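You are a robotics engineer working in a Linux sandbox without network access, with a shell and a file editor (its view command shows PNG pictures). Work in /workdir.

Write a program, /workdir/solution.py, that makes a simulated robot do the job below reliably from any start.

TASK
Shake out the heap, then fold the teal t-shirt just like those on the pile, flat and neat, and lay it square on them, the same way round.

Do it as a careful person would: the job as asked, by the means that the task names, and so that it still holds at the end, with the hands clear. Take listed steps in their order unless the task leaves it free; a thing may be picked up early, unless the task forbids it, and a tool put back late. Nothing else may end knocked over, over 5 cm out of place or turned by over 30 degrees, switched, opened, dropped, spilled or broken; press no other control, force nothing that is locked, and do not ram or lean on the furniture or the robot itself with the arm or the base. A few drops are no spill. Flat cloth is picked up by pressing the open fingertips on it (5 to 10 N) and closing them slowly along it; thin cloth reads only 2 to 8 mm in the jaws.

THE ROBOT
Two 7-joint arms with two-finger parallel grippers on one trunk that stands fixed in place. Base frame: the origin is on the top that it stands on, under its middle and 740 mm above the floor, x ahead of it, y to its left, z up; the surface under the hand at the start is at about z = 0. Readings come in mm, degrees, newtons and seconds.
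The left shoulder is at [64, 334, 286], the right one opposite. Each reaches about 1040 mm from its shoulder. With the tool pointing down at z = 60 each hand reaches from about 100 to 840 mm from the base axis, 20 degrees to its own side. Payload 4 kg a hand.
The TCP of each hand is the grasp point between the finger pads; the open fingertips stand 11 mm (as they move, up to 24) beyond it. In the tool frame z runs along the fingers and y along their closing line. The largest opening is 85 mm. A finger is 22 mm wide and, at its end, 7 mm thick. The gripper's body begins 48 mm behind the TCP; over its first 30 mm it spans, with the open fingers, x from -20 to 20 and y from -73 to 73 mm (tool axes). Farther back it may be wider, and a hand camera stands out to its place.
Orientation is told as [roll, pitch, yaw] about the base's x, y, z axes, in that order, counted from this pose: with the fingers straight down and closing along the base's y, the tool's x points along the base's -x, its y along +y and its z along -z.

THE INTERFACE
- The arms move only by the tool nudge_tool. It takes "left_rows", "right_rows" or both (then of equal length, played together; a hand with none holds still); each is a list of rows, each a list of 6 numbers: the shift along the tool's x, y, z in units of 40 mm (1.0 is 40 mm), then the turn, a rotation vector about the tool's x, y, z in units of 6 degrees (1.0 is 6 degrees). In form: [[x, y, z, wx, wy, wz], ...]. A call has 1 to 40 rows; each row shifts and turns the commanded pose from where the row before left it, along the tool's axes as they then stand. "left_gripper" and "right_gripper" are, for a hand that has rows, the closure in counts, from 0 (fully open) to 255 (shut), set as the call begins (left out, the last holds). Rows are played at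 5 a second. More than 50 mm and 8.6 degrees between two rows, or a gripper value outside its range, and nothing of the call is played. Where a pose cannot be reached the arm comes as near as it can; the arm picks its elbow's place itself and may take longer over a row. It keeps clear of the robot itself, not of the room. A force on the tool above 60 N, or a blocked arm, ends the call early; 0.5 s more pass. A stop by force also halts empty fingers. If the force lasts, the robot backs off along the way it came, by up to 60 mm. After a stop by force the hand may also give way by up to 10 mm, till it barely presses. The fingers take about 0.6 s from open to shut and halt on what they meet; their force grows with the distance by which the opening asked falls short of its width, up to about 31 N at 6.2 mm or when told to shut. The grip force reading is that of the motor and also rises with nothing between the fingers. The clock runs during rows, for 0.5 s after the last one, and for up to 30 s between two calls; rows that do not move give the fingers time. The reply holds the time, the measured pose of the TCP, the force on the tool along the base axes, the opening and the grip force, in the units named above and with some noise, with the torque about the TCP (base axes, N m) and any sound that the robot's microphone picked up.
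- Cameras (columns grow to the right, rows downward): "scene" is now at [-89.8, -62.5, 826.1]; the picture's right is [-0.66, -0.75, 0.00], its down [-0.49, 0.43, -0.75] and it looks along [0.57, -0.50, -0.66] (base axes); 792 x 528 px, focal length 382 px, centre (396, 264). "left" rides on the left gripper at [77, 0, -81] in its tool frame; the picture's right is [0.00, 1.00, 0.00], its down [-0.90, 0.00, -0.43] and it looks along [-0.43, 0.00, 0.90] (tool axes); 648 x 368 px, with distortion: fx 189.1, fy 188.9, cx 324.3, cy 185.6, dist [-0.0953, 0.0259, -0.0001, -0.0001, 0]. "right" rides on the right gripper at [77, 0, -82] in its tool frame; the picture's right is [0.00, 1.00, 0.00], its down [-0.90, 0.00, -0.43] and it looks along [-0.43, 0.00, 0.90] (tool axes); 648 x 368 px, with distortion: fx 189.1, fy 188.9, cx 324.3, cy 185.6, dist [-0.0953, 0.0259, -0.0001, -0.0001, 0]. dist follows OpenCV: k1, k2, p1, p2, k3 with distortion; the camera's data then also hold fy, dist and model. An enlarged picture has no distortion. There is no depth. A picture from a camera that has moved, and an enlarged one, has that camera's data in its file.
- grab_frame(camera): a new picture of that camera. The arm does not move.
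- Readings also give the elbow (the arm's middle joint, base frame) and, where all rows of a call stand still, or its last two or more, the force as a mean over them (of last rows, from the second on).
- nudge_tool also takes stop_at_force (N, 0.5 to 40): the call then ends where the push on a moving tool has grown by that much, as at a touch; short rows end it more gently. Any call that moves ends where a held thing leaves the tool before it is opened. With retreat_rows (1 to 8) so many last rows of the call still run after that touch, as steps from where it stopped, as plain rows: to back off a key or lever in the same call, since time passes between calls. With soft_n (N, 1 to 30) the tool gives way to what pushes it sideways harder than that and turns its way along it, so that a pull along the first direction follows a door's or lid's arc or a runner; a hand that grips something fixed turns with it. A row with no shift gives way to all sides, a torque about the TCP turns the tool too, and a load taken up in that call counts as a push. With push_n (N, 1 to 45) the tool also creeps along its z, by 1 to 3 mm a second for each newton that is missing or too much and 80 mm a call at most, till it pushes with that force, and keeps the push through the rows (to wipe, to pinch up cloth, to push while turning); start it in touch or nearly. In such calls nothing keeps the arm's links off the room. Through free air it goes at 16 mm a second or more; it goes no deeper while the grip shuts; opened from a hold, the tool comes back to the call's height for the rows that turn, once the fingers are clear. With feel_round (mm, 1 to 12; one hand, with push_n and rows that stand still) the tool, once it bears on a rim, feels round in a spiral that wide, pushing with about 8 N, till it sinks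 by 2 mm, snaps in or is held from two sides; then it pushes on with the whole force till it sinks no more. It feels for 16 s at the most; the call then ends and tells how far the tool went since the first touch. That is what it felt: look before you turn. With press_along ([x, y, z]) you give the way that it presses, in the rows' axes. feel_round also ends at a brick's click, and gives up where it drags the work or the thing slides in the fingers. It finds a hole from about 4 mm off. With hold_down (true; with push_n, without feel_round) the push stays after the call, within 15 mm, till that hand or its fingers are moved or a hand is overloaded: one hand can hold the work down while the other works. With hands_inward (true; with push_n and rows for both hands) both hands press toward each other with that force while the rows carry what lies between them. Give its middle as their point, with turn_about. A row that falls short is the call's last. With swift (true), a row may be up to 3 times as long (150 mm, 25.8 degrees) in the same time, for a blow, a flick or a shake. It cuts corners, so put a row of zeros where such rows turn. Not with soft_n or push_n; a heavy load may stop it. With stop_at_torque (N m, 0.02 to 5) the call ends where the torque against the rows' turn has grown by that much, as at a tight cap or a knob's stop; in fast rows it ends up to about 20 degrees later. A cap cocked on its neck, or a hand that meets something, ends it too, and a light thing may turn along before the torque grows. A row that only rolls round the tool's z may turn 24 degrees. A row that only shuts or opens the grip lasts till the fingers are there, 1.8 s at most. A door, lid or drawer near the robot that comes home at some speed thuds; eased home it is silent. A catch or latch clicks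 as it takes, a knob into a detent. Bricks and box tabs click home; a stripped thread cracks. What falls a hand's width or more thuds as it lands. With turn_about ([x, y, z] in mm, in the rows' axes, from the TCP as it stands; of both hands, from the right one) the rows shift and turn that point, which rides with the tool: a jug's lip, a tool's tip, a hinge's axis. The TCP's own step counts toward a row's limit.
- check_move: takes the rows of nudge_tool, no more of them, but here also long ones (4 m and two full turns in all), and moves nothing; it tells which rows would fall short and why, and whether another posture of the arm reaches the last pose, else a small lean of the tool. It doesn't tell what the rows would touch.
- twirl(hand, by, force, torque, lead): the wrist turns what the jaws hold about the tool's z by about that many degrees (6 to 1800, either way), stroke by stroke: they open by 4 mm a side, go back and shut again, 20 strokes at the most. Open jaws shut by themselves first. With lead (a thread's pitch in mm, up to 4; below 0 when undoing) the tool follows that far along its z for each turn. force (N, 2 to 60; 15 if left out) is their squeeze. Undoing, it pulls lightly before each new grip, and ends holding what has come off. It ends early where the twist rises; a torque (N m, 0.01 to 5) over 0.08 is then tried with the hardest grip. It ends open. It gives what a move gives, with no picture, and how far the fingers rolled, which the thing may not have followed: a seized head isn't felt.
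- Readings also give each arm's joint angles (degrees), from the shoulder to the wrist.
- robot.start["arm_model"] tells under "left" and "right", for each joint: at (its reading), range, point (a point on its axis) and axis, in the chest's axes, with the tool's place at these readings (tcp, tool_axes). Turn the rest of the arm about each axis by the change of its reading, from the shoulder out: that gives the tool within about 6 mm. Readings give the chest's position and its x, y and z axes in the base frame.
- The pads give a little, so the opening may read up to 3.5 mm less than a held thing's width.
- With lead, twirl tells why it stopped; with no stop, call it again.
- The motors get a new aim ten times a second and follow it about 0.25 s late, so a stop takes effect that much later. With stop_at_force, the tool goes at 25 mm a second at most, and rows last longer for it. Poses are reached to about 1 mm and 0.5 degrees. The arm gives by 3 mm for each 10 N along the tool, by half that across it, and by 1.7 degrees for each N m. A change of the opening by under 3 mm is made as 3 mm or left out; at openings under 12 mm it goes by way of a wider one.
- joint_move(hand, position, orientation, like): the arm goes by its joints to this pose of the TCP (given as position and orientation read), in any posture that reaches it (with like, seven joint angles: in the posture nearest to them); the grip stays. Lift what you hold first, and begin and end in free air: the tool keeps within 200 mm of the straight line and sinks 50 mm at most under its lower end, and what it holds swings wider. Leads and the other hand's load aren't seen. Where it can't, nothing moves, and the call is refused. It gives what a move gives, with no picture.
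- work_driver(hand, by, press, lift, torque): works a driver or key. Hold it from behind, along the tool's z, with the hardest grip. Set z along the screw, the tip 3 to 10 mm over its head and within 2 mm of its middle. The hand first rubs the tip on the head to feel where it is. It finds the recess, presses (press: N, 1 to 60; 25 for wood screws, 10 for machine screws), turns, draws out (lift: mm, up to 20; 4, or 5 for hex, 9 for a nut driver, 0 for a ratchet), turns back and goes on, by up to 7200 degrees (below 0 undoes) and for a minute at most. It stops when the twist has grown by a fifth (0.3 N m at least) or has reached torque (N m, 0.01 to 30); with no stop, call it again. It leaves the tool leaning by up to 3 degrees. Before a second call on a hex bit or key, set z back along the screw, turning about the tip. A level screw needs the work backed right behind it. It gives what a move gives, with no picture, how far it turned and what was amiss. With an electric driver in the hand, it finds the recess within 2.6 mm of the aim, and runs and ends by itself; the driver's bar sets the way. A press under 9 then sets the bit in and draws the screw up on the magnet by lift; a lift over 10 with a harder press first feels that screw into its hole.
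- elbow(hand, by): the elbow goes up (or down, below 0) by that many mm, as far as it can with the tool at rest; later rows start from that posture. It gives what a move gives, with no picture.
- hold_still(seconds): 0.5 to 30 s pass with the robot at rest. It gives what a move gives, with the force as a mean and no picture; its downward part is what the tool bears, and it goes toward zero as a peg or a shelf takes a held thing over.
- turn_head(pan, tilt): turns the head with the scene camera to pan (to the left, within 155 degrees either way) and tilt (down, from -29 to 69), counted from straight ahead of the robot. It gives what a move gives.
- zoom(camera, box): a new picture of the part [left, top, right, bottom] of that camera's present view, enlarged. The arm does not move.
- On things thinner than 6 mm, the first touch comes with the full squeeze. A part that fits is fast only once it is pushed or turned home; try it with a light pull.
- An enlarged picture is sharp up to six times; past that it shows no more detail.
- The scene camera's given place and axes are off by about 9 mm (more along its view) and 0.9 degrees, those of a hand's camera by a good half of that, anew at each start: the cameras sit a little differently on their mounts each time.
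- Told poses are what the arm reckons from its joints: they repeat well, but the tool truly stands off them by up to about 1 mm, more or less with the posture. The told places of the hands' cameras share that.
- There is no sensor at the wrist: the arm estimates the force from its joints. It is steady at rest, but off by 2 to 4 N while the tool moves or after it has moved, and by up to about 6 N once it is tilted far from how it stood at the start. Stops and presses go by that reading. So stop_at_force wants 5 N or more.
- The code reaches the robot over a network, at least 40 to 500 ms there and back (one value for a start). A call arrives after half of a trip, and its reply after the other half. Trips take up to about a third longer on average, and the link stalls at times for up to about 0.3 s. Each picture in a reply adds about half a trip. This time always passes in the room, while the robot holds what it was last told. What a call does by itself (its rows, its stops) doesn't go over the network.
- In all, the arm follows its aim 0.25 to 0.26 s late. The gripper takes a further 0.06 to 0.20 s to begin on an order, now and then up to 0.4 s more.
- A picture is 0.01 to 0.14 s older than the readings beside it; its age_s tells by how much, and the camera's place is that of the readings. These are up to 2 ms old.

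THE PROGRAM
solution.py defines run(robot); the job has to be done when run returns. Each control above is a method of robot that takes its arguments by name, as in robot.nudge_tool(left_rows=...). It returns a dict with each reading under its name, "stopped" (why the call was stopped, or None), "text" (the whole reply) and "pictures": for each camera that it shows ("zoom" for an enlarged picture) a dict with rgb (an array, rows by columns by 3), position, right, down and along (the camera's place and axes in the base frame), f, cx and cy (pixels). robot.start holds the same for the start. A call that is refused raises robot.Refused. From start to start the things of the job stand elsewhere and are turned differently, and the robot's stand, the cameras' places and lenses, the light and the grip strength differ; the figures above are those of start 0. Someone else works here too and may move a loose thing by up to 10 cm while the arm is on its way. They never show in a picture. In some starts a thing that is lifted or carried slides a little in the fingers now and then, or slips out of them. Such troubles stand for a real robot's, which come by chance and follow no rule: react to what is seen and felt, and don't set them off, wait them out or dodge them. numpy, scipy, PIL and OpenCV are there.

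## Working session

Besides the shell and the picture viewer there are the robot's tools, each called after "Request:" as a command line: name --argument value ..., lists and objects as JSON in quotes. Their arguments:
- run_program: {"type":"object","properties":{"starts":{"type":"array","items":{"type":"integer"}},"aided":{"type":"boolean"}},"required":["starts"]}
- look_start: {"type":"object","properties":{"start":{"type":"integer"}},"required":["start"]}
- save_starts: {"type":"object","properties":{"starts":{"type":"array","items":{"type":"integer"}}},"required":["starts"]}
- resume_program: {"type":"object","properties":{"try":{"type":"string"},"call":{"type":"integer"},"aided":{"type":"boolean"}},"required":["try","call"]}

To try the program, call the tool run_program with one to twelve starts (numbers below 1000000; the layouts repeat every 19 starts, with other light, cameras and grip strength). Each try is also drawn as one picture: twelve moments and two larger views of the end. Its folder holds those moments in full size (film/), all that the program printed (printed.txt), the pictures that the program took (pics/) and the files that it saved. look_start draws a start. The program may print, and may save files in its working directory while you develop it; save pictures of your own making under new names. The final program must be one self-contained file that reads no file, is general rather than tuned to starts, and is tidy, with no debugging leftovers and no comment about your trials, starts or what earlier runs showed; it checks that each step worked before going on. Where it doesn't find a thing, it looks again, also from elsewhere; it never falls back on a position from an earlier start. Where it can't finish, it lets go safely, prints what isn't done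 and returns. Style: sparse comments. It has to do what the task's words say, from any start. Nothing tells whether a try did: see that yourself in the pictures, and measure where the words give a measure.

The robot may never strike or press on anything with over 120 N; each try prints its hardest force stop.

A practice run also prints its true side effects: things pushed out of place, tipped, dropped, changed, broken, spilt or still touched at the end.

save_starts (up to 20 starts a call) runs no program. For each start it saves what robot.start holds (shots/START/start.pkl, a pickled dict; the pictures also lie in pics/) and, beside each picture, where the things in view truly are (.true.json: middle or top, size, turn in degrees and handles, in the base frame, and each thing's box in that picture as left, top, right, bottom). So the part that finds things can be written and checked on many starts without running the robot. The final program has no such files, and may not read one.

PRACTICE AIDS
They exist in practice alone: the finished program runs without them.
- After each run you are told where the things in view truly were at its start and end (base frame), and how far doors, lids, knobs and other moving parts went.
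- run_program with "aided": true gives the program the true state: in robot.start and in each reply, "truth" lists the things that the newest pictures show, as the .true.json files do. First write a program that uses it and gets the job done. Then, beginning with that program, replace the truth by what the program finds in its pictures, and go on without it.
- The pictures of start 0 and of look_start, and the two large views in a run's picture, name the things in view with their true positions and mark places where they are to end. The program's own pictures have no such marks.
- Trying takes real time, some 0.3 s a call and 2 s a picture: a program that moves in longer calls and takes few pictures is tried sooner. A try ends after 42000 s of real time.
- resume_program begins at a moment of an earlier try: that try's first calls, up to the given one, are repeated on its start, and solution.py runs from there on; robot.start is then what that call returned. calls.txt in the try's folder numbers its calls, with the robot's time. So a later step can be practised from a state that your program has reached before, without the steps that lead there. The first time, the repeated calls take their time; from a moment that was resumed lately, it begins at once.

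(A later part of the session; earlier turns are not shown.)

```bash
cd /workdir && cat src/c_see.py src/d_moves.py
```

```text
class Grid:
    """A square of the table seen from above; rows run along x, columns along y."""

    def __init__(self, middle, reach, cell):
        self.cell, self.origin = cell, np.asarray(middle, float)[:2] - reach
        self.n = int(2 * reach / cell)
        self.xy = self.origin + cell * np.moveaxis(np.indices((self.n, self.n)), 0, -1)

    def index(self, xy):
        return (xy[..., :2] - self.origin) / self.cell

    def read(self, image, xy, outside=None):
        mode = {"mode": "nearest"} if outside is None else {"cval": outside}
        return ndimage.map_coordinates(image, np.moveaxis(self.index(xy), -1, 0).reshape(2, -1), order=1, **mode).reshape(xy.shape[:-1])

    def outline(self, mask):
        curves = cv2.findContours(mask.astype(np.uint8), cv2.RETR_EXTERNAL, cv2.CHAIN_APPROX_NONE)[0]
        return self.origin + self.cell * max(curves, key=len)[:, 0, ::-1]

    def depth(self, mask):
        """Distance from the mask's edge, negative outside."""
        inside, outside = ndimage.distance_transform_edt(mask), ndimage.distance_transform_edt(~mask)
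        return self.cell * np.where(mask, inside - 0.5, 0.5 - outside)


class View:
    """A picture with its camera's place, corrected by the error of that camera's mount."""

    def __init__(self, picture, camera, mounts, balls):
        self.picture, self.camera, self.mounts, self.balls = picture, camera, mounts, balls
        self.rgb = np.ascontiguousarray(picture["rgb"]).astype(np.float32)
        self.lens = np.array([picture["f"], picture.get("fy", picture["f"])]), np.array([picture["cx"], picture["cy"]]) - 0.5

    def frame(self, error=None):
        error = self.mounts[self.camera] if error is None else error
        axes = unit([self.picture[k] for k in ("right", "down", "along")]).T
        return np.array(self.picture["position"], float) + axes @ error[:3], axes @ rotmat(error[3:])

    def project(self, points):
        eye, axes = self.frame()
        d = (points - eye) @ axes
        uv = d[..., :2] / np.maximum(d[..., 2:], 1e-3)
        if self.picture.get("dist") is not None:
            r2 = np.minimum((uv ** 2).sum(-1, keepdims=True), 9)
            uv = uv * (1 + self.picture["dist"][0] * r2 + self.picture["dist"][1] * r2 ** 2)
        return uv * self.lens[0] + self.lens[1]

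    def seen(self, points):
        """Which of the points are in the picture and not behind the robot."""
        uv, eye = self.project(points), self.frame()[0]
        shown = ((uv > 2) & (uv < np.array(self.rgb.shape[1::-1]) - 3)).all(-1)
        far = norm(points - eye)
        rays = (points - eye) / far[..., None]
        for ball in self.balls:
            d = norm(ball[:3] - eye)
            if d > ball[3]:
                along = rays @ (ball[:3] - eye)
                shown &= (along < math.sqrt(d * d - ball[3] ** 2)) | (along > far + ball[3])
        return shown

    def top(self, grid, z=0.0):
        """The picture as it would look on a plane at height z, and where that is seen."""
        points = at(grid.xy, z)
        uv = self.project(points).astype(np.float32)
        coarse = self.seen(points[::2, ::2]).astype(np.uint8)
        seen = cv2.erode(coarse.repeat(2, 0).repeat(2, 1)[:grid.n, :grid.n], np.ones((3, 3))) > 0
        return cv2.remap(self.rgb, uv[..., 0], uv[..., 1], cv2.INTER_LINEAR), seen


def tints(rgb):
    """Log ratios of green and of blue to red."""
    v = np.log(cv2.GaussianBlur(rgb, (0, 0), 0.7) + 4)
    return v[..., 1:] - v[..., :1]


def wood_tint(tint, where):
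    sample = tint[where]
    warm = sample[sample[:, 1] <= np.percentile(sample[:, 1], 50)]
    return np.median(warm, 0)


def is_wood(tint, wood):
    return (np.abs(tint - wood) < (0.15, 0.22)).all(-1)


def is_teal(tint, wood):
    t = tint - wood
    return (t[..., 0] > 0.6) & (t[..., 1] > 0.9) & (t[..., 1] > t[..., 0] + 0.08)


def find_table(views):
    """The table under the robot as a Room; a side beyond which no floor boards show is a wall."""
    grid = Grid((0, 0), 1250, 6.0)
    tops = [v.top(grid) for v in views]
    near = norm(grid.xy) < 330
    shades = [tints(rgb) for rgb, _ in tops]
    wood = wood_tint(np.array(shades), np.array([seen & near for _, seen in tops]))
    votes = sum(seen * np.where(is_wood(t, wood), 1.0, np.where(is_teal(t, wood), 0.0, -1.0)) for t, (_, seen) in zip(shades, tops))
    known = votes != 0
    points, votes = grid.xy[known], np.sign(votes[known])

    def fit(angle):
        axes = np.array([heading(angle), left_of(heading(angle))])
        local, ends = points @ axes.T, np.array([[-200.0, 200.0]] * 2)
        bins = np.arange(-1800, 1801, 3)
        for k in (0, 1, 0, 1):
            band = (local[:, 1 - k] > ends[1 - k, 0]) & (local[:, 1 - k] < ends[1 - k, 1])
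            total = np.r_[0, np.cumsum(np.histogram(local[band, k], bins, weights=votes[band])[0])]
            low, high = np.where(bins < 0, total, np.inf).argmin(), np.where(bins > 0, total, -np.inf).argmax()
            ends[k] = bins[low], bins[high]
        return total[high] - total[low], angle, axes, ends

    best = max((fit(a) for a in np.radians(np.arange(0, 90, 3))), key=lambda f: f[0])
    _, _, axes, ends = max((fit(best[1] + a) for a in np.radians(np.arange(-2.5, 2.6, 0.25))), key=lambda f: f[0])
    if np.diff(ends).min() < 450:
        raise Failed("the table top was not found")
    local, sides = grid.xy @ axes.T, []
    for k, end in np.ndindex(2, 2):
        beyond = (local[..., k] - ends[k, end]) * (2 * end - 1)
        strip = (beyond > 50) & (beyond < 250) & (local[..., 1 - k] > ends[1 - k, 0]) & (local[..., 1 - k] < ends[1 - k, 1])
        grain = []
        for rgb, seen in tops:
            grey = np.log(rgb.mean(-1) + 4)
            grain.append(np.abs(cv2.GaussianBlur(grey, (0, 0), 0.7) - cv2.GaussianBlur(grey, (0, 0), 2.5))[strip & seen])
        grain = np.concatenate(grain)
        sides.append((np.median(grain) if len(grain) > 200 else 0.0, axes[k] * (2 * end - 1), abs(ends[k, end])))
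    boards = max(s[0] for s in sides)
    return Room(ends.mean(1) @ axes, axes, np.diff(ends)[:, 0] / 2, [s[1:] for s in sides if s[0] < 0.35 * boards])


def grain_matches(a, b, grid):
    """Places where the grain of two top views agrees: point in a, point in b, weight matrix."""
    found, half, reach = [], 24, 20
    for i in range(half + reach, grid.n - half - reach, 30):
        for j in range(half + reach, grid.n - half - reach, 30):
            patch = np.s_[i - half:i + half + 1, j - half:j + half + 1]
            if a[1][patch].mean() < 0.9 or b[1][patch].mean() < 0.9:
                continue
            window = b[0][i - half - reach:i + half + reach + 1, j - half - reach:j + half + reach + 1]
            fit = cv2.matchTemplate(window, a[0][patch], cv2.TM_CCOEFF_NORMED)
            u, v = np.unravel_index(fit.argmax(), fit.shape)
            if fit[u, v] < 0.55 or min(u, v) < 2 or max(u, v) > 2 * reach - 2:
                continue
            du, dv = np.mgrid[-2:3, -2:3].reshape(2, -1)
            c = np.linalg.lstsq(np.stack([du * du / 2, du * dv, dv * dv / 2, du, dv, 1 + 0 * du], 1), fit[u + du, v + dv], rcond=None)[0]
            bend, ways = np.linalg.eigh(-np.array([[c[0], c[1]], [c[1], c[2]]]))
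            bend = np.maximum(bend - 0.004, 1e-5)
            shift = np.array([u, v]) - reach + np.clip(ways @ (ways.T @ c[3:5] / (bend + 0.004)), -1, 1)
            found.append((grid.xy[i, j], grid.xy[i, j] + grid.cell * shift, np.sqrt(bend / 0.1)[:, None] * ways.T))
    return found


def calibrate(views, room, mounts):
    """Finds the cameras' mount errors by making the table's grain agree between the views."""
    grid, names = Grid((200, 0), 750, 2.0), sorted(mounts)
    inside = room.inside(grid.xy) > 20
    spread = np.array([np.r_[[6.0] * 3, [0.011] * 3] * (1 if n == "scene" else 0.6) for n in names])
    for _ in range(2):
        tops = []
        for v in views:
            rgb, seen = v.top(grid)
            tint, good = tints(rgb), seen & inside
            if good.any():
                good &= cv2.erode(cv2.medianBlur(is_wood(tint, wood_tint(tint, good)).astype(np.uint8), 5), np.ones((9, 9))) > 0
            grey = np.log(rgb.mean(-1) + 4)
            tops.append(((cv2.GaussianBlur(grey, (0, 0), 1.0) - cv2.GaussianBlur(grey, (0, 0), 5.0)) * good, good))
        pairs = []
        for a, b in zip(*np.triu_indices(len(views), 1)):
            found = grain_matches(tops[a], tops[b], grid)
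            if len(found) >= 4:
                ends = [(views[k], (at([f[side] for f in found], 0) - views[k].frame()[0]) @ views[k].frame()[1]) for side, k in enumerate((a, b))]
                pairs.append((ends, np.array([f[2] for f in found])))
        if not pairs:
            return

        def misfit(x):
            errors, out = dict(zip(names, x.reshape(-1, 6) * spread)), [x]
            for ends, weight in pairs:
                hits = []
                for view, rays in ends:
                    eye, axes = view.frame(errors[view.camera])
                    rays = rays @ axes.T
                    hits.append(eye[:2] - eye[2] * rays[:, :2] / rays[:, 2:])
                out.append((weight @ (hits[0] - hits[1])[..., None]).ravel())
            return np.concatenate(out)

        x = (np.array([mounts[n] for n in names]) / spread).ravel()
        for loss in ("soft_l1", "cauchy"):
            x = optimize.least_squares(misfit, x, loss=loss, f_scale=1.0, max_nfev=25).x
        mounts.update(zip(names, x.reshape(-1, 6) * spread))


FINGER_BALLS = np.array([(0, s * y, z, r) for s in (-1, 1) for y, z, r in ((45, 0, 19), (50, -25, 24), (55, -50, 27), (20, 8, 19), (22, -20, 24), (15, -55, 36))], float)


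def robot_balls(arms, joints, camera):
    """Balls (x, y, z, radius) that cover the robot, as it may hide the table from a camera."""
    balls = list(fixed_balls(arms))
    for h, arm in arms.items():
        p, R, points, _ = arm.forward(joints[h])
        for a, b, r0, r1 in ((1, 3, 76, 76), (3, 5, 70, 66)):
            balls += [np.r_[points[a] * (1 - t) + points[b] * t, r0 * (1 - t) + r1 * t] for t in np.linspace(0, 1, 9)]
        if camera != h:
            balls += [np.r_[p + R @ b[:3], b[3] + 14] for b in np.array(Arm.TOOL_BALLS, float)]
        balls += [np.r_[p + R @ b[:3], b[3]] for b in FINGER_BALLS]
    return np.array(balls)


LENGTH, WIDTH, SLEEVE = 415.0, 308.0, np.array([335.0, 235.0])
OUTLINE = np.array([(0, 0), (0, 154), (270, 154), (262, 200), (335, 245), (398, 130), (410, 95), (420, 50), (403, 0)], float)
PAIRS = (HANDS, HANDS[::-1])
CARRY = (10, 55, 28)


def both(pair, keys):
    """Goals from keys(side): the pair's first hand works on the side v > 0."""
    return {hand: keys(side) for hand, side in zip(pair, (1, -1))}


def above(key, rise=100.0):
    return Key(key.tip + rise * UP, key.yaw)


def taking(key):
    return [above(key), key]


def leaving(key):
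    return [key, above(key)]


def folding(start, end, yaw, height, rise=0.8):
    """Keys that take an edge at start and turn it over to end."""
    keys = []
    for t, play in zip(np.linspace(0, np.pi, 7), (PINCH, None, None, CARRY, None, None, PINCH)):
        z = rise * norm(end - start) / 2 * np.sin(t) + height * t / np.pi
        keys.append(Key(at(start + (end - start) * (1 - np.cos(t)) / 2, z), yaw, play))
    return [above(keys[0])] + keys + [above(keys[-1])]


def hem_laying(site, side):
    v = side * (WIDTH / 2 - 15)
    return [site.key(500, v, 420, 90, LOOSE), site.key(270, v, 210, 90, LOOSE), site.key(80, v, 45, 90)] + leaving(site.key(12, v, 8, 90, SET_DOWN))


def hem_lifting(hem, corner, side):
    u, v = corner[0] + 13, corner[1] - 15 * side
    return taking(hem.key(u, v, -1, 90, (20, 35, 14))) + [hem.key(u + 15, v, 90, 90), hem.key(u + 120, side * (WIDTH / 2 - 15), 380, 90, LOOSE, 300.0)]


def trailing(line):
    shakes = [line.key(u, 0, z, 90, None, 520.0) for u, z in ((70, 440), (-50, 500), (70, 440), (-50, 500))]
    return [line.key(0, 0, 500, 90, FREE)] + shakes + [line.key(20, 0, 440, 90, LOOSE), line.key(280, 0, 190, 90, LOOSE, 300.0), line.key(440, 0, 50, 90)] + leaving(line.key(530, 0, 15, 90, SET_DOWN))


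def spreading(place, side, span):
    v = side * span / 2
    return [place.key(330, v, 400, 90, LOOSE), place.key(400, v, 320, 90), place.key(280, v, 210, 90, LOOSE), place.key(110, v, 70, 90)] + leaving(place.key(0, v, 15, 90, (60, 50, 30)))


def side_folding(site, side, u, v):
    return folding(site.world(u, side * v), site.world(u, side * (215 - v)), site.angle, 10)


def hem_folding(site, side):
    return folding(site.world(12, side * 67), site.world(370, side * 67), site.angle + np.pi / 2, 22)


def picking_up(packet, side):
    v = side * 72
    return taking(packet.key(-12, v, 0, 90, PINCH)) + [packet.key(-45, v, 120, 90), packet.key(-190, v, 270, 90, LOOSE)]


def putting_down(goal, height, side):
    v = -side * 72
    return [goal.key(-270, v, height + 250, -90, LOOSE), goal.key(-170, v, height + 170, -90), goal.key(-60, v, height + 80, -90)] + leaving(goal.key(-10, v, height + 20, -90, SET_DOWN))


def crowding(plan, frame, points, edge=15.0, pile=25.0, robot=15.0):
    """How badly points (u, v) of a batch of frames come too near the table's edge, the pile or the robot's feet."""
    u, v = np.asarray(points, float).T
    xy = Frame(frame.origin[..., None, :], frame.angle[..., None]).world(u, v)
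    return (excess(edge - plan.room.inside(xy), 15) + excess(pile - plan.room.from_pile(xy), 15) + excess(robot - plan.from_robot(xy), 15)).max(-1)


def patch(u0, u1, v):
    return [(a, b) for a in np.linspace(u0, u1, int((u1 - u0) / 55) + 2) for b in np.linspace(-v, v, int(v / 27) + 2)]


def search(plan, cost, low, high, count=6, size=1500):
    """A few well-spread points between low and high where cost (of a batch) is small."""
    low, high = np.array(low, float), np.array(high, float)
    x = plan.rng.random((size, len(low)))
    for noise in (0.05, 0.025, 0.012, 0.005, None):
        c = cost(low + x * (high - low))
        seeds = []
        for i in np.argsort(c):
            if not seeds or np.abs(x[seeds] - x[i]).max(-1).min() > 0.06:
                seeds.append(i)
                if len(seeds) >= (count if noise is None else 4 * count):
                    break
        if noise is None:
            return [(c[i], low + x[i] * (high - low)) for i in seeds]
        x = np.vstack([x[seeds], np.clip(np.repeat(x[seeds], size // (8 * count), 0) + plan.rng.normal(0, noise, (len(seeds) * (size // (8 * count)), len(low))), 0, 1)])


def brushing(plan, goals, drop):
    """How badly cloth that hangs drop mm from the tips comes near the robot or leaves the table."""
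    lines = [steps([3] * (len(keys) - 1)) @ np.stack(np.broadcast_arrays(*[k.tip for k in keys]), -2) for keys in goals.values()]
    tips = np.concatenate([lines[0] * t + lines[-1] * (1 - t) for t in np.linspace(0, 1, 4 * len(lines) - 3)], -2)
    xy, top = tips[..., :2], tips[..., 2]
    post = [np.stack([POST[1, 0] / POST[1, 2] * np.maximum(z, 0), 0 * z], -1) for z in (top, top - drop)]
    near = np.min([segment_distance(xy, *post) - 30] + [norm(xy - arm.shoulder[:2]) - 55 for arm in plan.arms.values()], 0)
    return (excess(70 - near, 40) + excess(40 - plan.room.inside(xy), 80)).max(-1)


def bridge(starts, ends, x, long_way=False):
    """Joins two sets of keys by a bow; x holds its bulge (x, y, z) and extra turn at the middle."""
    a, b = np.array([k[-1].tip for k in starts.values()]), np.array([ends[h][0].tip for h in starts])
    da, db = a[0] - a[-1], b[0] - b[-1]
    turn = wrap(bearing(db) - bearing(da))
    turn -= 2 * np.pi * np.sign(turn) * long_way
    goals = {}
    for h, side in zip(starts, (0.5, -0.5)):
        first, last = starts[h][-1].yaw, ends[h][0].yaw
        fix = np.pi * round((first + turn - last) / np.pi)
        keys = []
        for t in (0.25, 0.5, 0.75):
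            bow = 4 * t * (1 - t)
            line = at(heading(bearing(da) + t * turn + bow * x[..., 3]) * (norm(da) * (1 - t) + norm(db) * t), 0)
            play = (LOOSE if len(starts) == 2 else FREE) if t == 0.5 or abs(turn) > 1.5 else None
            keys.append(Key(a.mean(0) * (1 - t) + b.mean(0) * t + bow * x[..., :3] + side * line, first + t * (last + fix - first) + bow * x[..., 3], play, 300.0))
        goals[h] = starts[h] + keys + [Key(k.tip, k.yaw + fix, k.play, k.speed) for k in ends[h]]
    return goals


def bridges(plan, starts, ends, drop, count=2):
    """The most promising ways from the keys starts to the keys ends, with their strain."""
    inner = {h: [Key(k[-1].tip, k[-1].yaw, LOOSE)] for h, k in starts.items()}, {h: [Key(k[0].tip, k[0].yaw, LOOSE)] for h, k in ends.items()}
    found = []
    for long_way in (False, True)[:len(starts)]:
        def cost(x):
            goals = bridge(*inner, x, long_way)
            return plan.strain(goals) + brushing(plan, goals, drop) + norm(x / (300, 300, 150, 1.2)) ** 2 + 2 * long_way
        found += [(c, bridge(starts, ends, x, long_way)) for c, x in search(plan, cost, (-500, -500, 0, -1), (500, 500, 120, 1), count, 200)]
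    return sorted(found, key=lambda f: f[0])[:count]


def best_of(plan, options, enough=1.0):
    """Solves options (extra cost, goals) in their order till one is good enough."""
    best = None
    for extra, goals in options:
        if best and best.total < extra:
            continue
        solved = plan.solve(goals)
        solved.total = solved.cost + extra + 100 * (solved.fault > 0)
        if best is None or solved.total < best.total:
            best = solved
        if best.total < extra + enough:
            break
    return best


def ring(middle, radius):
    return middle[:2] + radius * heading(np.arange(12) * np.pi / 6)


def wringing(starts, ends):
    """Cost of how far the cloth is carried and turned between two sets of keys."""
    a, b = np.array([k[-1].tip for k in starts.values()]), np.array([ends[h][0].tip for h in starts])
    return float(norm(a.mean(0) - b.mean(0)) / 600 + excess(abs(wrap(bearing(a[0] - a[-1]) - bearing(b[0] - b[-1]))) - 0.8, 1.0))


def frames(plan, cost, middle, reach, count=3, size=900):
    """Frames within reach of middle where cost (of a batch of frames) is small."""
    found = search(plan, lambda x: cost(Frame(x[:, :2], x[:, 2])), np.r_[middle - reach, -3.3], np.r_[middle + reach, 3.3], count, size)
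    return [(c, Frame(x[:2], x[2])) for c, x in found]


def easiest(plan, keys):
    return np.min([plan.strain(both(pair, keys)) for pair in PAIRS], 0)


def trail_lines(plan, hand, site):
    def cost(middle):
        line = middle.moved(-280)
        ends = easiest(plan, lambda s: taking(line.key(280 + 240 * s, 0, 0, 90, PINCH)))
        return (crowding(plan, line, patch(20, 550, 50), 60, 60, 50) + 0.5 * plan.strain({hand: trailing(line)}) + ends
                + brushing(plan, {hand: trailing(line)[:6]}, 500) + (norm(middle.origin - site.world(210, 0)) / 250) ** 2)
    return [(c, f.moved(-280)) for c, f in frames(plan, cost, site.world(210, 0), 400, 2)]


def spread_places(plan, pair, span, site):
    def cost(middle):
        place = middle.moved(-160)
        goals = both(pair, lambda s: spreading(place, s, span))
        hem = easiest(plan, lambda s: taking(place.key(280, 140 * s, 0, 90, PINCH)))
        return (crowding(plan, place, patch(0, 60, span / 2 + 15) + patch(60, 340, 170), 40, 45, 35) + 0.5 * plan.strain(goals) + hem
                + 0.3 * brushing(plan, goals, 300) + (norm(middle.origin - site.world(210, 0)) / 250) ** 2)
    return [(c, f.moved(-160)) for c, f in frames(plan, cost, site.world(210, 0), 400, 2)]


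def best_sites(plan, heap):
    """Places to fold the shirt at, with their cost, that all later steps can be done from."""
    pile = plan.room.pile
    shape = np.vstack([OUTLINE, OUTLINE * (1, -1), patch(0, 410, 150)])

    def cost(middle):
        site, packet = middle.moved(-210), middle.moved(200)
        sides = sum(np.min([plan.strain({h: side_folding(site, s, u, v)}) for h in HANDS], 0) for s in (1, -1) for u, v in (SLEEVE, (20, 145)))
        across = excess(110 - segment_distance(POST_FOOT.mean(0), middle.origin, pile.middle), 60) + excess(110 - segment_distance(POST_FOOT.mean(0), middle.origin, heap), 110)
        return (crowding(plan, site, shape, 22, 40, 30) + 0.1 * crowding(plan, site, patch(420, 510, 150), -120, 0, 0) + across
                + 0.5 * (easiest(plan, lambda s: hem_laying(site, s)) + easiest(plan, lambda s: hem_folding(site, s)) + sides)
                + easiest(plan, lambda s: picking_up(packet, s)) + excess(np.abs(wrap(pile.angle - packet.angle - np.pi)) - 1.2, 1.5))

    sites = []
    for c, middle in frames(plan, cost, np.zeros(2), 850, 12, 4000):
        site = middle.moved(-210)
        if len(sites) == 5 or any(norm(site.origin - s.origin) < 60 and abs(wrap(site.angle - s.angle)) < 0.3 for _, s in sites):
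            continue
        tasks = [[(0, both(p, lambda s: keys(site, s))) for p in PAIRS] for keys in (hem_laying, hem_folding)]
        tasks.append([(0.1 * strain, goals) for p in PAIRS for strain, goals in
                      bridges(plan, both(p, lambda s: picking_up(site.moved(410), s)), both(p, lambda s: putting_down(pile, pile.height, s)), 230, 1)])
        total = sum(best_of(plan, sorted(t, key=lambda o: float(plan.strain(o[1])))).total for t in tasks)
        if total < 100:
            sites.append((c + total, site))
    if not sites:
        raise Failed("there is no room to fold the shirt")
    return sorted(sites, key=lambda s: s[0])
```

```bash
cd /workdir && cat src/e_rig.py src/f_shape.py
```

```text
class Slipped(Exception):
    pass


class Rig:
    """The robot, with the poses that its hands were last told."""

    def __init__(self, robot):
        self.robot = robot
        self.plan = Planner(robot.start)
        self.now = robot.start
        self.told = {h: self.pose(h) for h in HANDS}

    def pose(self, hand):
        return np.array(self.now[hand + "_position"], float), attitude(np.radians(self.now[hand + "_orientation"])[::-1])

    def joints(self, hand):
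        return np.radians(self.now[hand + "_joint angles"])

    def tip(self, hand):
        return tip_of(*self.told[hand])

    def holds(self, hand):
        return 0.6 < self.now[hand + "_opening"] < 30

    def balls(self, hand):
        return self.plan.arms[hand].balls(self.joints(hand))

    def begin(self, hands):
        return {h: (self.joints(h), attitude_of(self.told[h][1])) for h in hands}

    def call(self, name, **arguments):
        reply = getattr(self.robot, name)(**arguments)
        if "left_position" in reply:
            self.now = reply
        return reply

    def rows(self, hand, p, R):
        p, R = np.vstack([self.told[hand][0], p]), np.concatenate([self.told[hand][1][None], R])
        back = np.swapaxes(R[:-1], -1, -2)
        return np.hstack([(back @ np.diff(p, axis=0)[..., None])[..., 0] / 40, np.degrees(rotvec(back @ R[1:])) / 6])

    def play(self, poses, jaws=None, **options):
        """Plays poses (per hand, one a row). True if all were reached."""
        for i in range(0, len(next(iter(poses.values()))[0]), 40):
            part = {h: (p[i:i + 40], R[i:i + 40]) for h, (p, R) in poses.items()}
            rows = {h: self.rows(h, *part[h]) for h in part}
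            arguments = {h + "_rows": r.round(5).tolist() for h, r in rows.items()}
            if any(norm(r[:, :3]).max() > 1.24 or norm(r[:, 3:]).max() > 1.42 for r in rows.values()):
                arguments["swift"] = True
            if jaws is not None:
                arguments.update({h + "_gripper": int(np.clip(round(255 - jaws * 3), 0, 255)) for h in part})
            reached = not self.call("nudge_tool", **arguments, **options)["stopped"]
            for h, (p, R) in part.items():
                here, axes = self.pose(h)
                reached = reached and norm(here - p[-1]) < 15 and norm(rotvec(axes.T @ R[-1])) < 0.1
                self.told[h] = (p[-1], R[-1])
            if not reached:
                self.told.update({h: self.pose(h) for h in part})
                return False
        return True

    def sweep(self, ways, speed=230.0, **options):
        """Goes through finely spaced poses, with the hands in step."""
        spin_rate = np.clip(np.asarray(speed) / 28, 8, 16)
        times = np.max([np.maximum(norm(np.diff(p, axis=0)) * 5 / speed, np.degrees(norm(rotvec(np.swapaxes(R[:-1], -1, -2) @ R[1:]))) / spin_rate)
                        for p, R in ways.values()], 0)
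        times = np.r_[0, np.cumsum(times + 1e-6)]
        n = int(np.ceil(times[-1]))
        s = np.interp(np.arange(1, n + 1) / n * times[-1], times, np.arange(len(times)))
        i = np.minimum(s.astype(int), len(times) - 2)
        f = (s - i)[:, None]
        return self.play({h: (p[i] * (1 - f) + p[i + 1] * f, R[i] @ rotmat(f * rotvec(np.swapaxes(R[i], -1, -2) @ R[i + 1])))
                          for h, (p, R) in ways.items()}, **options)

    def glide(self, goals, speed=230.0, **options):
        """Leads the fingertips through points; goals holds per hand the points and their attitudes (or None)."""
        ways = {}
        for h, (tips, angles) in goals.items():
            tips, first = np.atleast_2d(tips), attitude_of(self.told[h][1])
            angles = np.tile(first, (len(tips), 1)) if angles is None else np.atleast_2d(angles)
            first[0] = angles[0, 0] + wrap(first[0] - angles[0, 0])
            along = steps([10] * len(tips))
            R = attitude(along @ np.vstack([first, angles]))
            ways[h] = tcp_for(along @ np.vstack([self.tip(h), tips]), R), R
        return self.sweep(ways, np.repeat(np.broadcast_to(speed, len(tips)), 10), **options)

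    def jaws(self, hands, opening, rows=3):
        creep = np.outer(np.arange(1, rows + 1) * 0.4, UP)
        return self.play({h: (self.told[h][0] + creep, np.tile(self.told[h][1], (rows, 1, 1))) for h in hands}, jaws=opening)

    def travel(self, hand, goal, jaws=None):
        """Takes a hand through free air to the posture goal."""
        arm = self.plan.arms[hand]
        target, axes = arm.forward(goal)[:2]
        for _ in range(2):
            fault, p, R = self.plan.route(hand, self.joints(hand), goal, self.balls(OTHER[hand]), 150.0)
            if fault > 0.5:
                return False
            p = p + np.linspace(1, 0, len(p))[:, None] * (self.told[hand][0] - p[0])
            if self.sweep({hand: (p, R)}, 350.0, jaws=jaws):
                break
        else:
            return False
        if np.degrees(np.abs(self.joints(hand) - goal).max()) > 8:
            try:
                self.call("joint_move", hand=hand, position=target.tolist(), like=np.degrees(goal).tolist(),
                          orientation=np.degrees(attitude_of(axes))[::-1].tolist())
            except self.robot.Refused:
                pass
            self.told[hand] = self.pose(hand)
        return True

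    def arrange(self, goals, jaws=None):
        """Takes the arms to their postures one by one; one makes way where the other is held up."""
        arms = self.plan.arms
        there = {h: np.abs(self.joints(h) - q).max() < 0.01 for h, q in goals.items()}
        for attempt in range(5):
            for h in sorted(goals, key=lambda h: -gap_between(arms[h].balls(goals[h]), self.balls(OTHER[h]))):
                there[h] = there[h] or self.travel(h, goals[h], jaws)
            if all(there.values()):
                return
            held_up = [h for h in goals if not there[h]][attempt % 2 - 1 if not any(there.values()) else 0]
            mover = held_up if attempt in (1, 3) else OTHER[held_up]
            other = OTHER[mover]
            between = self.joints(other) + np.linspace(0, 1, 8)[:, None] * (goals[other] - self.joints(other))
            if self.travel(mover, self.plan.aside(mover, self.joints(mover), arms[other].balls(between), must=True)):
                there[mover] = False
        raise Failed("the arms found no way")

    def get_ready(self, plan, jaws):
        goals = {h: s.way[0] for h, s in plan.items()}
        for h, s in plan.items():
            if OTHER[h] not in goals:
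                goals[OTHER[h]] = self.plan.aside(OTHER[h], self.joints(OTHER[h]), self.plan.arms[h].balls(s.way))
        self.arrange(goals, jaws)

    def follow(self, plan, first, last=None, **options):
        part = slice(first, last)
        speeds = [k.speed for k in next(iter(plan.values())).keys[part]]
        return self.glide({h: (s.tips[part], s.angles[part]) for h, s in plan.items()}, speeds, **options)

    def pinch(self, plan, jaws):
        """From above the second key: sets the fingers down there and shuts them."""
        self.get_ready(plan, jaws)
        if not self.glide({h: (s.tips[1] + 30 * UP, s.angles[1]) for h, s in plan.items()}, 120.0, jaws=jaws):
            raise Slipped
        self.glide({h: (s.tips[1], s.angles[1]) for h, s in plan.items()}, 40.0)
        self.jaws(plan, 0)
        if not all(self.holds(h) for h in plan):
            raise Slipped

    def let_go(self, hands, opening=30, rise=100):
        self.jaws(hands, opening)
        self.glide({h: (self.tip(h) + rise * UP, None) for h in hands})

    def perform(self, plan, jaws=40, release=30):
        """Pinches at the second key, carries to the last but one, lets go and draws back."""
        try:
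            self.pinch(plan, jaws)
        except Slipped:
            self.let_go(plan, jaws)
            return False
        done = self.follow(plan, 2, -1) and all(self.holds(h) for h in plan)
        if not done:
            self.finish(plan)
        self.jaws(plan, release)
        self.follow(plan, -1) if done else self.glide({h: (self.tip(h) + max(110 - self.tip(h)[2], 1) * UP, None) for h in plan})
        return done

    def finish(self, plan):
        """After a stop: goes on from the nearest key while a hand still has the cloth."""
        for _ in range(2):
            away = sum(norm(s.tips[2:-1] - self.tip(h)) for h, s in plan.items())
            if not any(self.holds(h) for h in plan) or self.follow(plan, 2 + min(away.argmin() + 1, len(away) - 1), -1):
                return


def disc(radius):
    n = 2 * int(radius) + 1
    return cv2.getStructuringElement(cv2.MORPH_ELLIPSE, (n, n))


def pile_cover(pile, view, grid, z):
    """The cells that the pile covers or hides in a view's plane at height z."""
    eye = view.frame()[0]
    corners = pile.world(np.array([8, 8, -pile.length - 8, -pile.length - 8]), np.array([1, -1, -1, 1]) * (pile.width / 2 + 8))
    points = np.vstack([eye[:2] + (corners - eye[:2]) * (eye[2] - z) / (eye[2] - h) for h in (0, pile.height)])
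    hull = cv2.convexHull(grid.index(points)[:, ::-1].round().astype(np.int32))
    return cv2.fillConvexPoly(np.zeros((grid.n, grid.n), np.uint8), hull, 1) > 0


class Sight:
    """A teal thing as it shows from above, on a plane at height z: the largest, or the one nearest to a point."""

    def __init__(self, view, wood, room, middle, z, near=None, reach=440, cell=2.0):
        self.view, self.z = view, z
        self.grid = grid = Grid(middle, reach, cell)
        self.rgb, seen = view.top(grid, z)
        tint = tints(self.rgb)
        free = room.inside(grid.xy) > -30
        covered = pile_cover(room.pile, view, grid, z) if room.pile and near is None else np.zeros_like(free)
        teal = cv2.morphologyEx((is_teal(tint, wood) & free & ~covered).astype(np.uint8), cv2.MORPH_OPEN, disc(1))
        if teal.sum() * cell ** 2 < 5000:
            raise LookupError
        light = self.rgb.mean(-1)
        around = cv2.morphologyEx(teal, cv2.MORPH_CLOSE, disc(40 / cell)) > 0
        pale = around & seen & ~covered & (tint[..., 1] - wood[1] > 0.3) & (light > 1.6 * np.median(light[teal > 0]))
        cloth = cv2.morphologyEx(teal | pale, cv2.MORPH_CLOSE, disc(2))
        _, labels, stats, centres = cv2.connectedComponentsWithStats(cloth)
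        areas = stats[1:, cv2.CC_STAT_AREA] * cell ** 2
        merit = areas if near is None else -norm(centres[1:, ::-1] - grid.index(near)) - 1e4 * (areas < 5000)
        self.mask = ndimage.binary_fill_holes(labels == 1 + merit.argmax())
        self.ink = pale & self.mask
        self.unknown = ~self.mask & (covered | (~seen & ~is_wood(tint, wood)))
        self.depth = grid.depth(self.mask)
        self.outline = grid.outline(self.mask)
        self.area, self.inked = self.mask.sum() * cell ** 2, self.ink.sum() * cell ** 2
        self.middle = grid.xy[self.mask].mean(0)
        self.blind = grid.read(cv2.dilate(self.unknown.astype(np.float32), disc(3)), self.outline) > 0.5

    def inset(self, xy):
        return self.grid.read(self.depth, xy)

    def tips(self, radius=36, blunt=0.44):
        """Points that stick out of the outline: place, way into the cloth, and share of cloth around them."""
        k = disc(radius / self.grid.cell).astype(np.float32)
        sums = [self.grid.read(cv2.filter2D(self.mask * w.astype(np.float32), -1, k / k.sum()), self.outline)
                for w in (np.ones_like(self.depth), self.grid.xy[..., 0], self.grid.xy[..., 1])]
        share, inward = sums[0], unit(np.stack(sums[1:], -1) / sums[0][:, None] - self.outline)
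        lowest = ndimage.minimum_filter1d(share, int(radius / self.grid.cell) + 1, mode="wrap")
        return [(self.outline[i], inward[i], share[i]) for i in np.flatnonzero((share == lowest) & (share < blunt) & ~self.blind)]

    def hems(self):
        """Edges that look like the hem, best first: misfit, frame (u into the cloth) and corners (v > 0 first)."""
        found, tips = [], self.tips(28, 0.43)
        for i, j in zip(*np.triu_indices(len(tips), 1)):
            a, b = tips[i][0], tips[j][0]
            span = norm(a - b)
            if not 235 < span < 335:
                continue
            if left_of(b - a) @ (tips[i][1] + tips[j][1]) < 0:
                a, b = b, a
            frame = Frame((a + b) / 2, bearing(left_of(b - a)))
            t = np.linspace(-0.45, 0.45, 19)
            edge = np.abs(self.inset(frame.world(0 * t, span * t))).clip(0, 30).mean()
            sides = [np.abs(self.inset(frame.world(50 + 100 * t, s * span / 2 + 0 * t))).clip(0, 25).mean() for s in (1, -1)]
            found.append((edge + 0.4 * sum(sides) + abs(span - 303) / 6, frame, np.array([a, b])))
        return sorted(found, key=lambda f: f[0])


def as_stack(sight, height):
    """The seen thing as a folded shirt with its print away from the collar, and how well a rectangle fits it."""
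    (x, y), (a, b), angle = cv2.minAreaRect(sight.outline.astype(np.float32))
    middle, angle = np.array([x, y]), np.radians(angle)
    ink = sight.grid.xy[sight.ink].mean(0) - middle if sight.inked > 300 else heading(angle + np.pi / 2 * (b > a))
    turns = int(np.argmin([ink @ heading(angle + k * np.pi / 2) for k in range(4)]))
    angle += turns * np.pi / 2
    for _ in range(2):
        u, v = Frame(middle, angle).local(sight.outline).T
        lines = [np.polyfit(u[side], v[side], 1) for side in ((np.abs(u) < 0.7 * u.max()) & (v * s > 0) for s in (1, -1))]
        angle += np.arctan(np.mean([line[0] for line in lines]))
    u, v = Frame(middle, angle).local(sight.outline).T
    fold, collar = np.median(u[(np.abs(v) < 0.7 * v.max()) & (u < 0)]), np.percentile(u, 99)
    width = lines[0][1] - lines[1][1]
    stack = Stack(Frame(middle, angle).world(collar, (lines[0][1] + lines[1][1]) / 2), angle, collar - fold, width, height)
    return stack, np.abs(stack.distance(sight.outline)).mean()


def dense(points, step=8.0):
    along = np.r_[0, np.cumsum(norm(np.diff(points, axis=0)))]
    return np.stack([np.interp(np.arange(0, along[-1], step), along, c) for c in points.T], -1)


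class Flat:
    """The spread shirt's outline laid over what is seen, and how far each part is off it."""

    EDGE = np.vstack([dense(OUTLINE), dense(OUTLINE) * (1, -1)])

    def __init__(self, sight):
        u, v = self.EDGE.T
        weight = np.where(np.abs(v) > 160, 0.3, 1.0)

        def misfit(x):
            return weight * sight.inset(Frame(x[:2], x[2]).world(u - 230, v))

        guesses = [np.r_[sight.middle, a] for a in np.radians(np.arange(0, 360, 15))]
        guesses = sorted(guesses, key=lambda x: np.abs(misfit(x)).mean())[:6]
        x = min((optimize.least_squares(misfit, x, loss="cauchy", f_scale=6, x_scale=(1, 1, 0.005), max_nfev=30) for x in guesses), key=lambda r: r.cost).x
        self.frame = Frame(x[:2], x[2]).moved(-230)
        off = sight.inset(self.frame.world(u, v))
        sleeve = (np.abs(v) > 135) & (u > 255)
        self.body = np.abs(off[~sleeve]).max()
        self.rough = np.abs(off[~sleeve]).mean()
        inner = self.frame.local(sight.grid.xy[sight.mask])
        self.sleeves = [((inner[:, 1] * s > 160) & (inner[:, 0] > 200)).sum() * sight.grid.cell ** 2 for s in (1, -1)]
```

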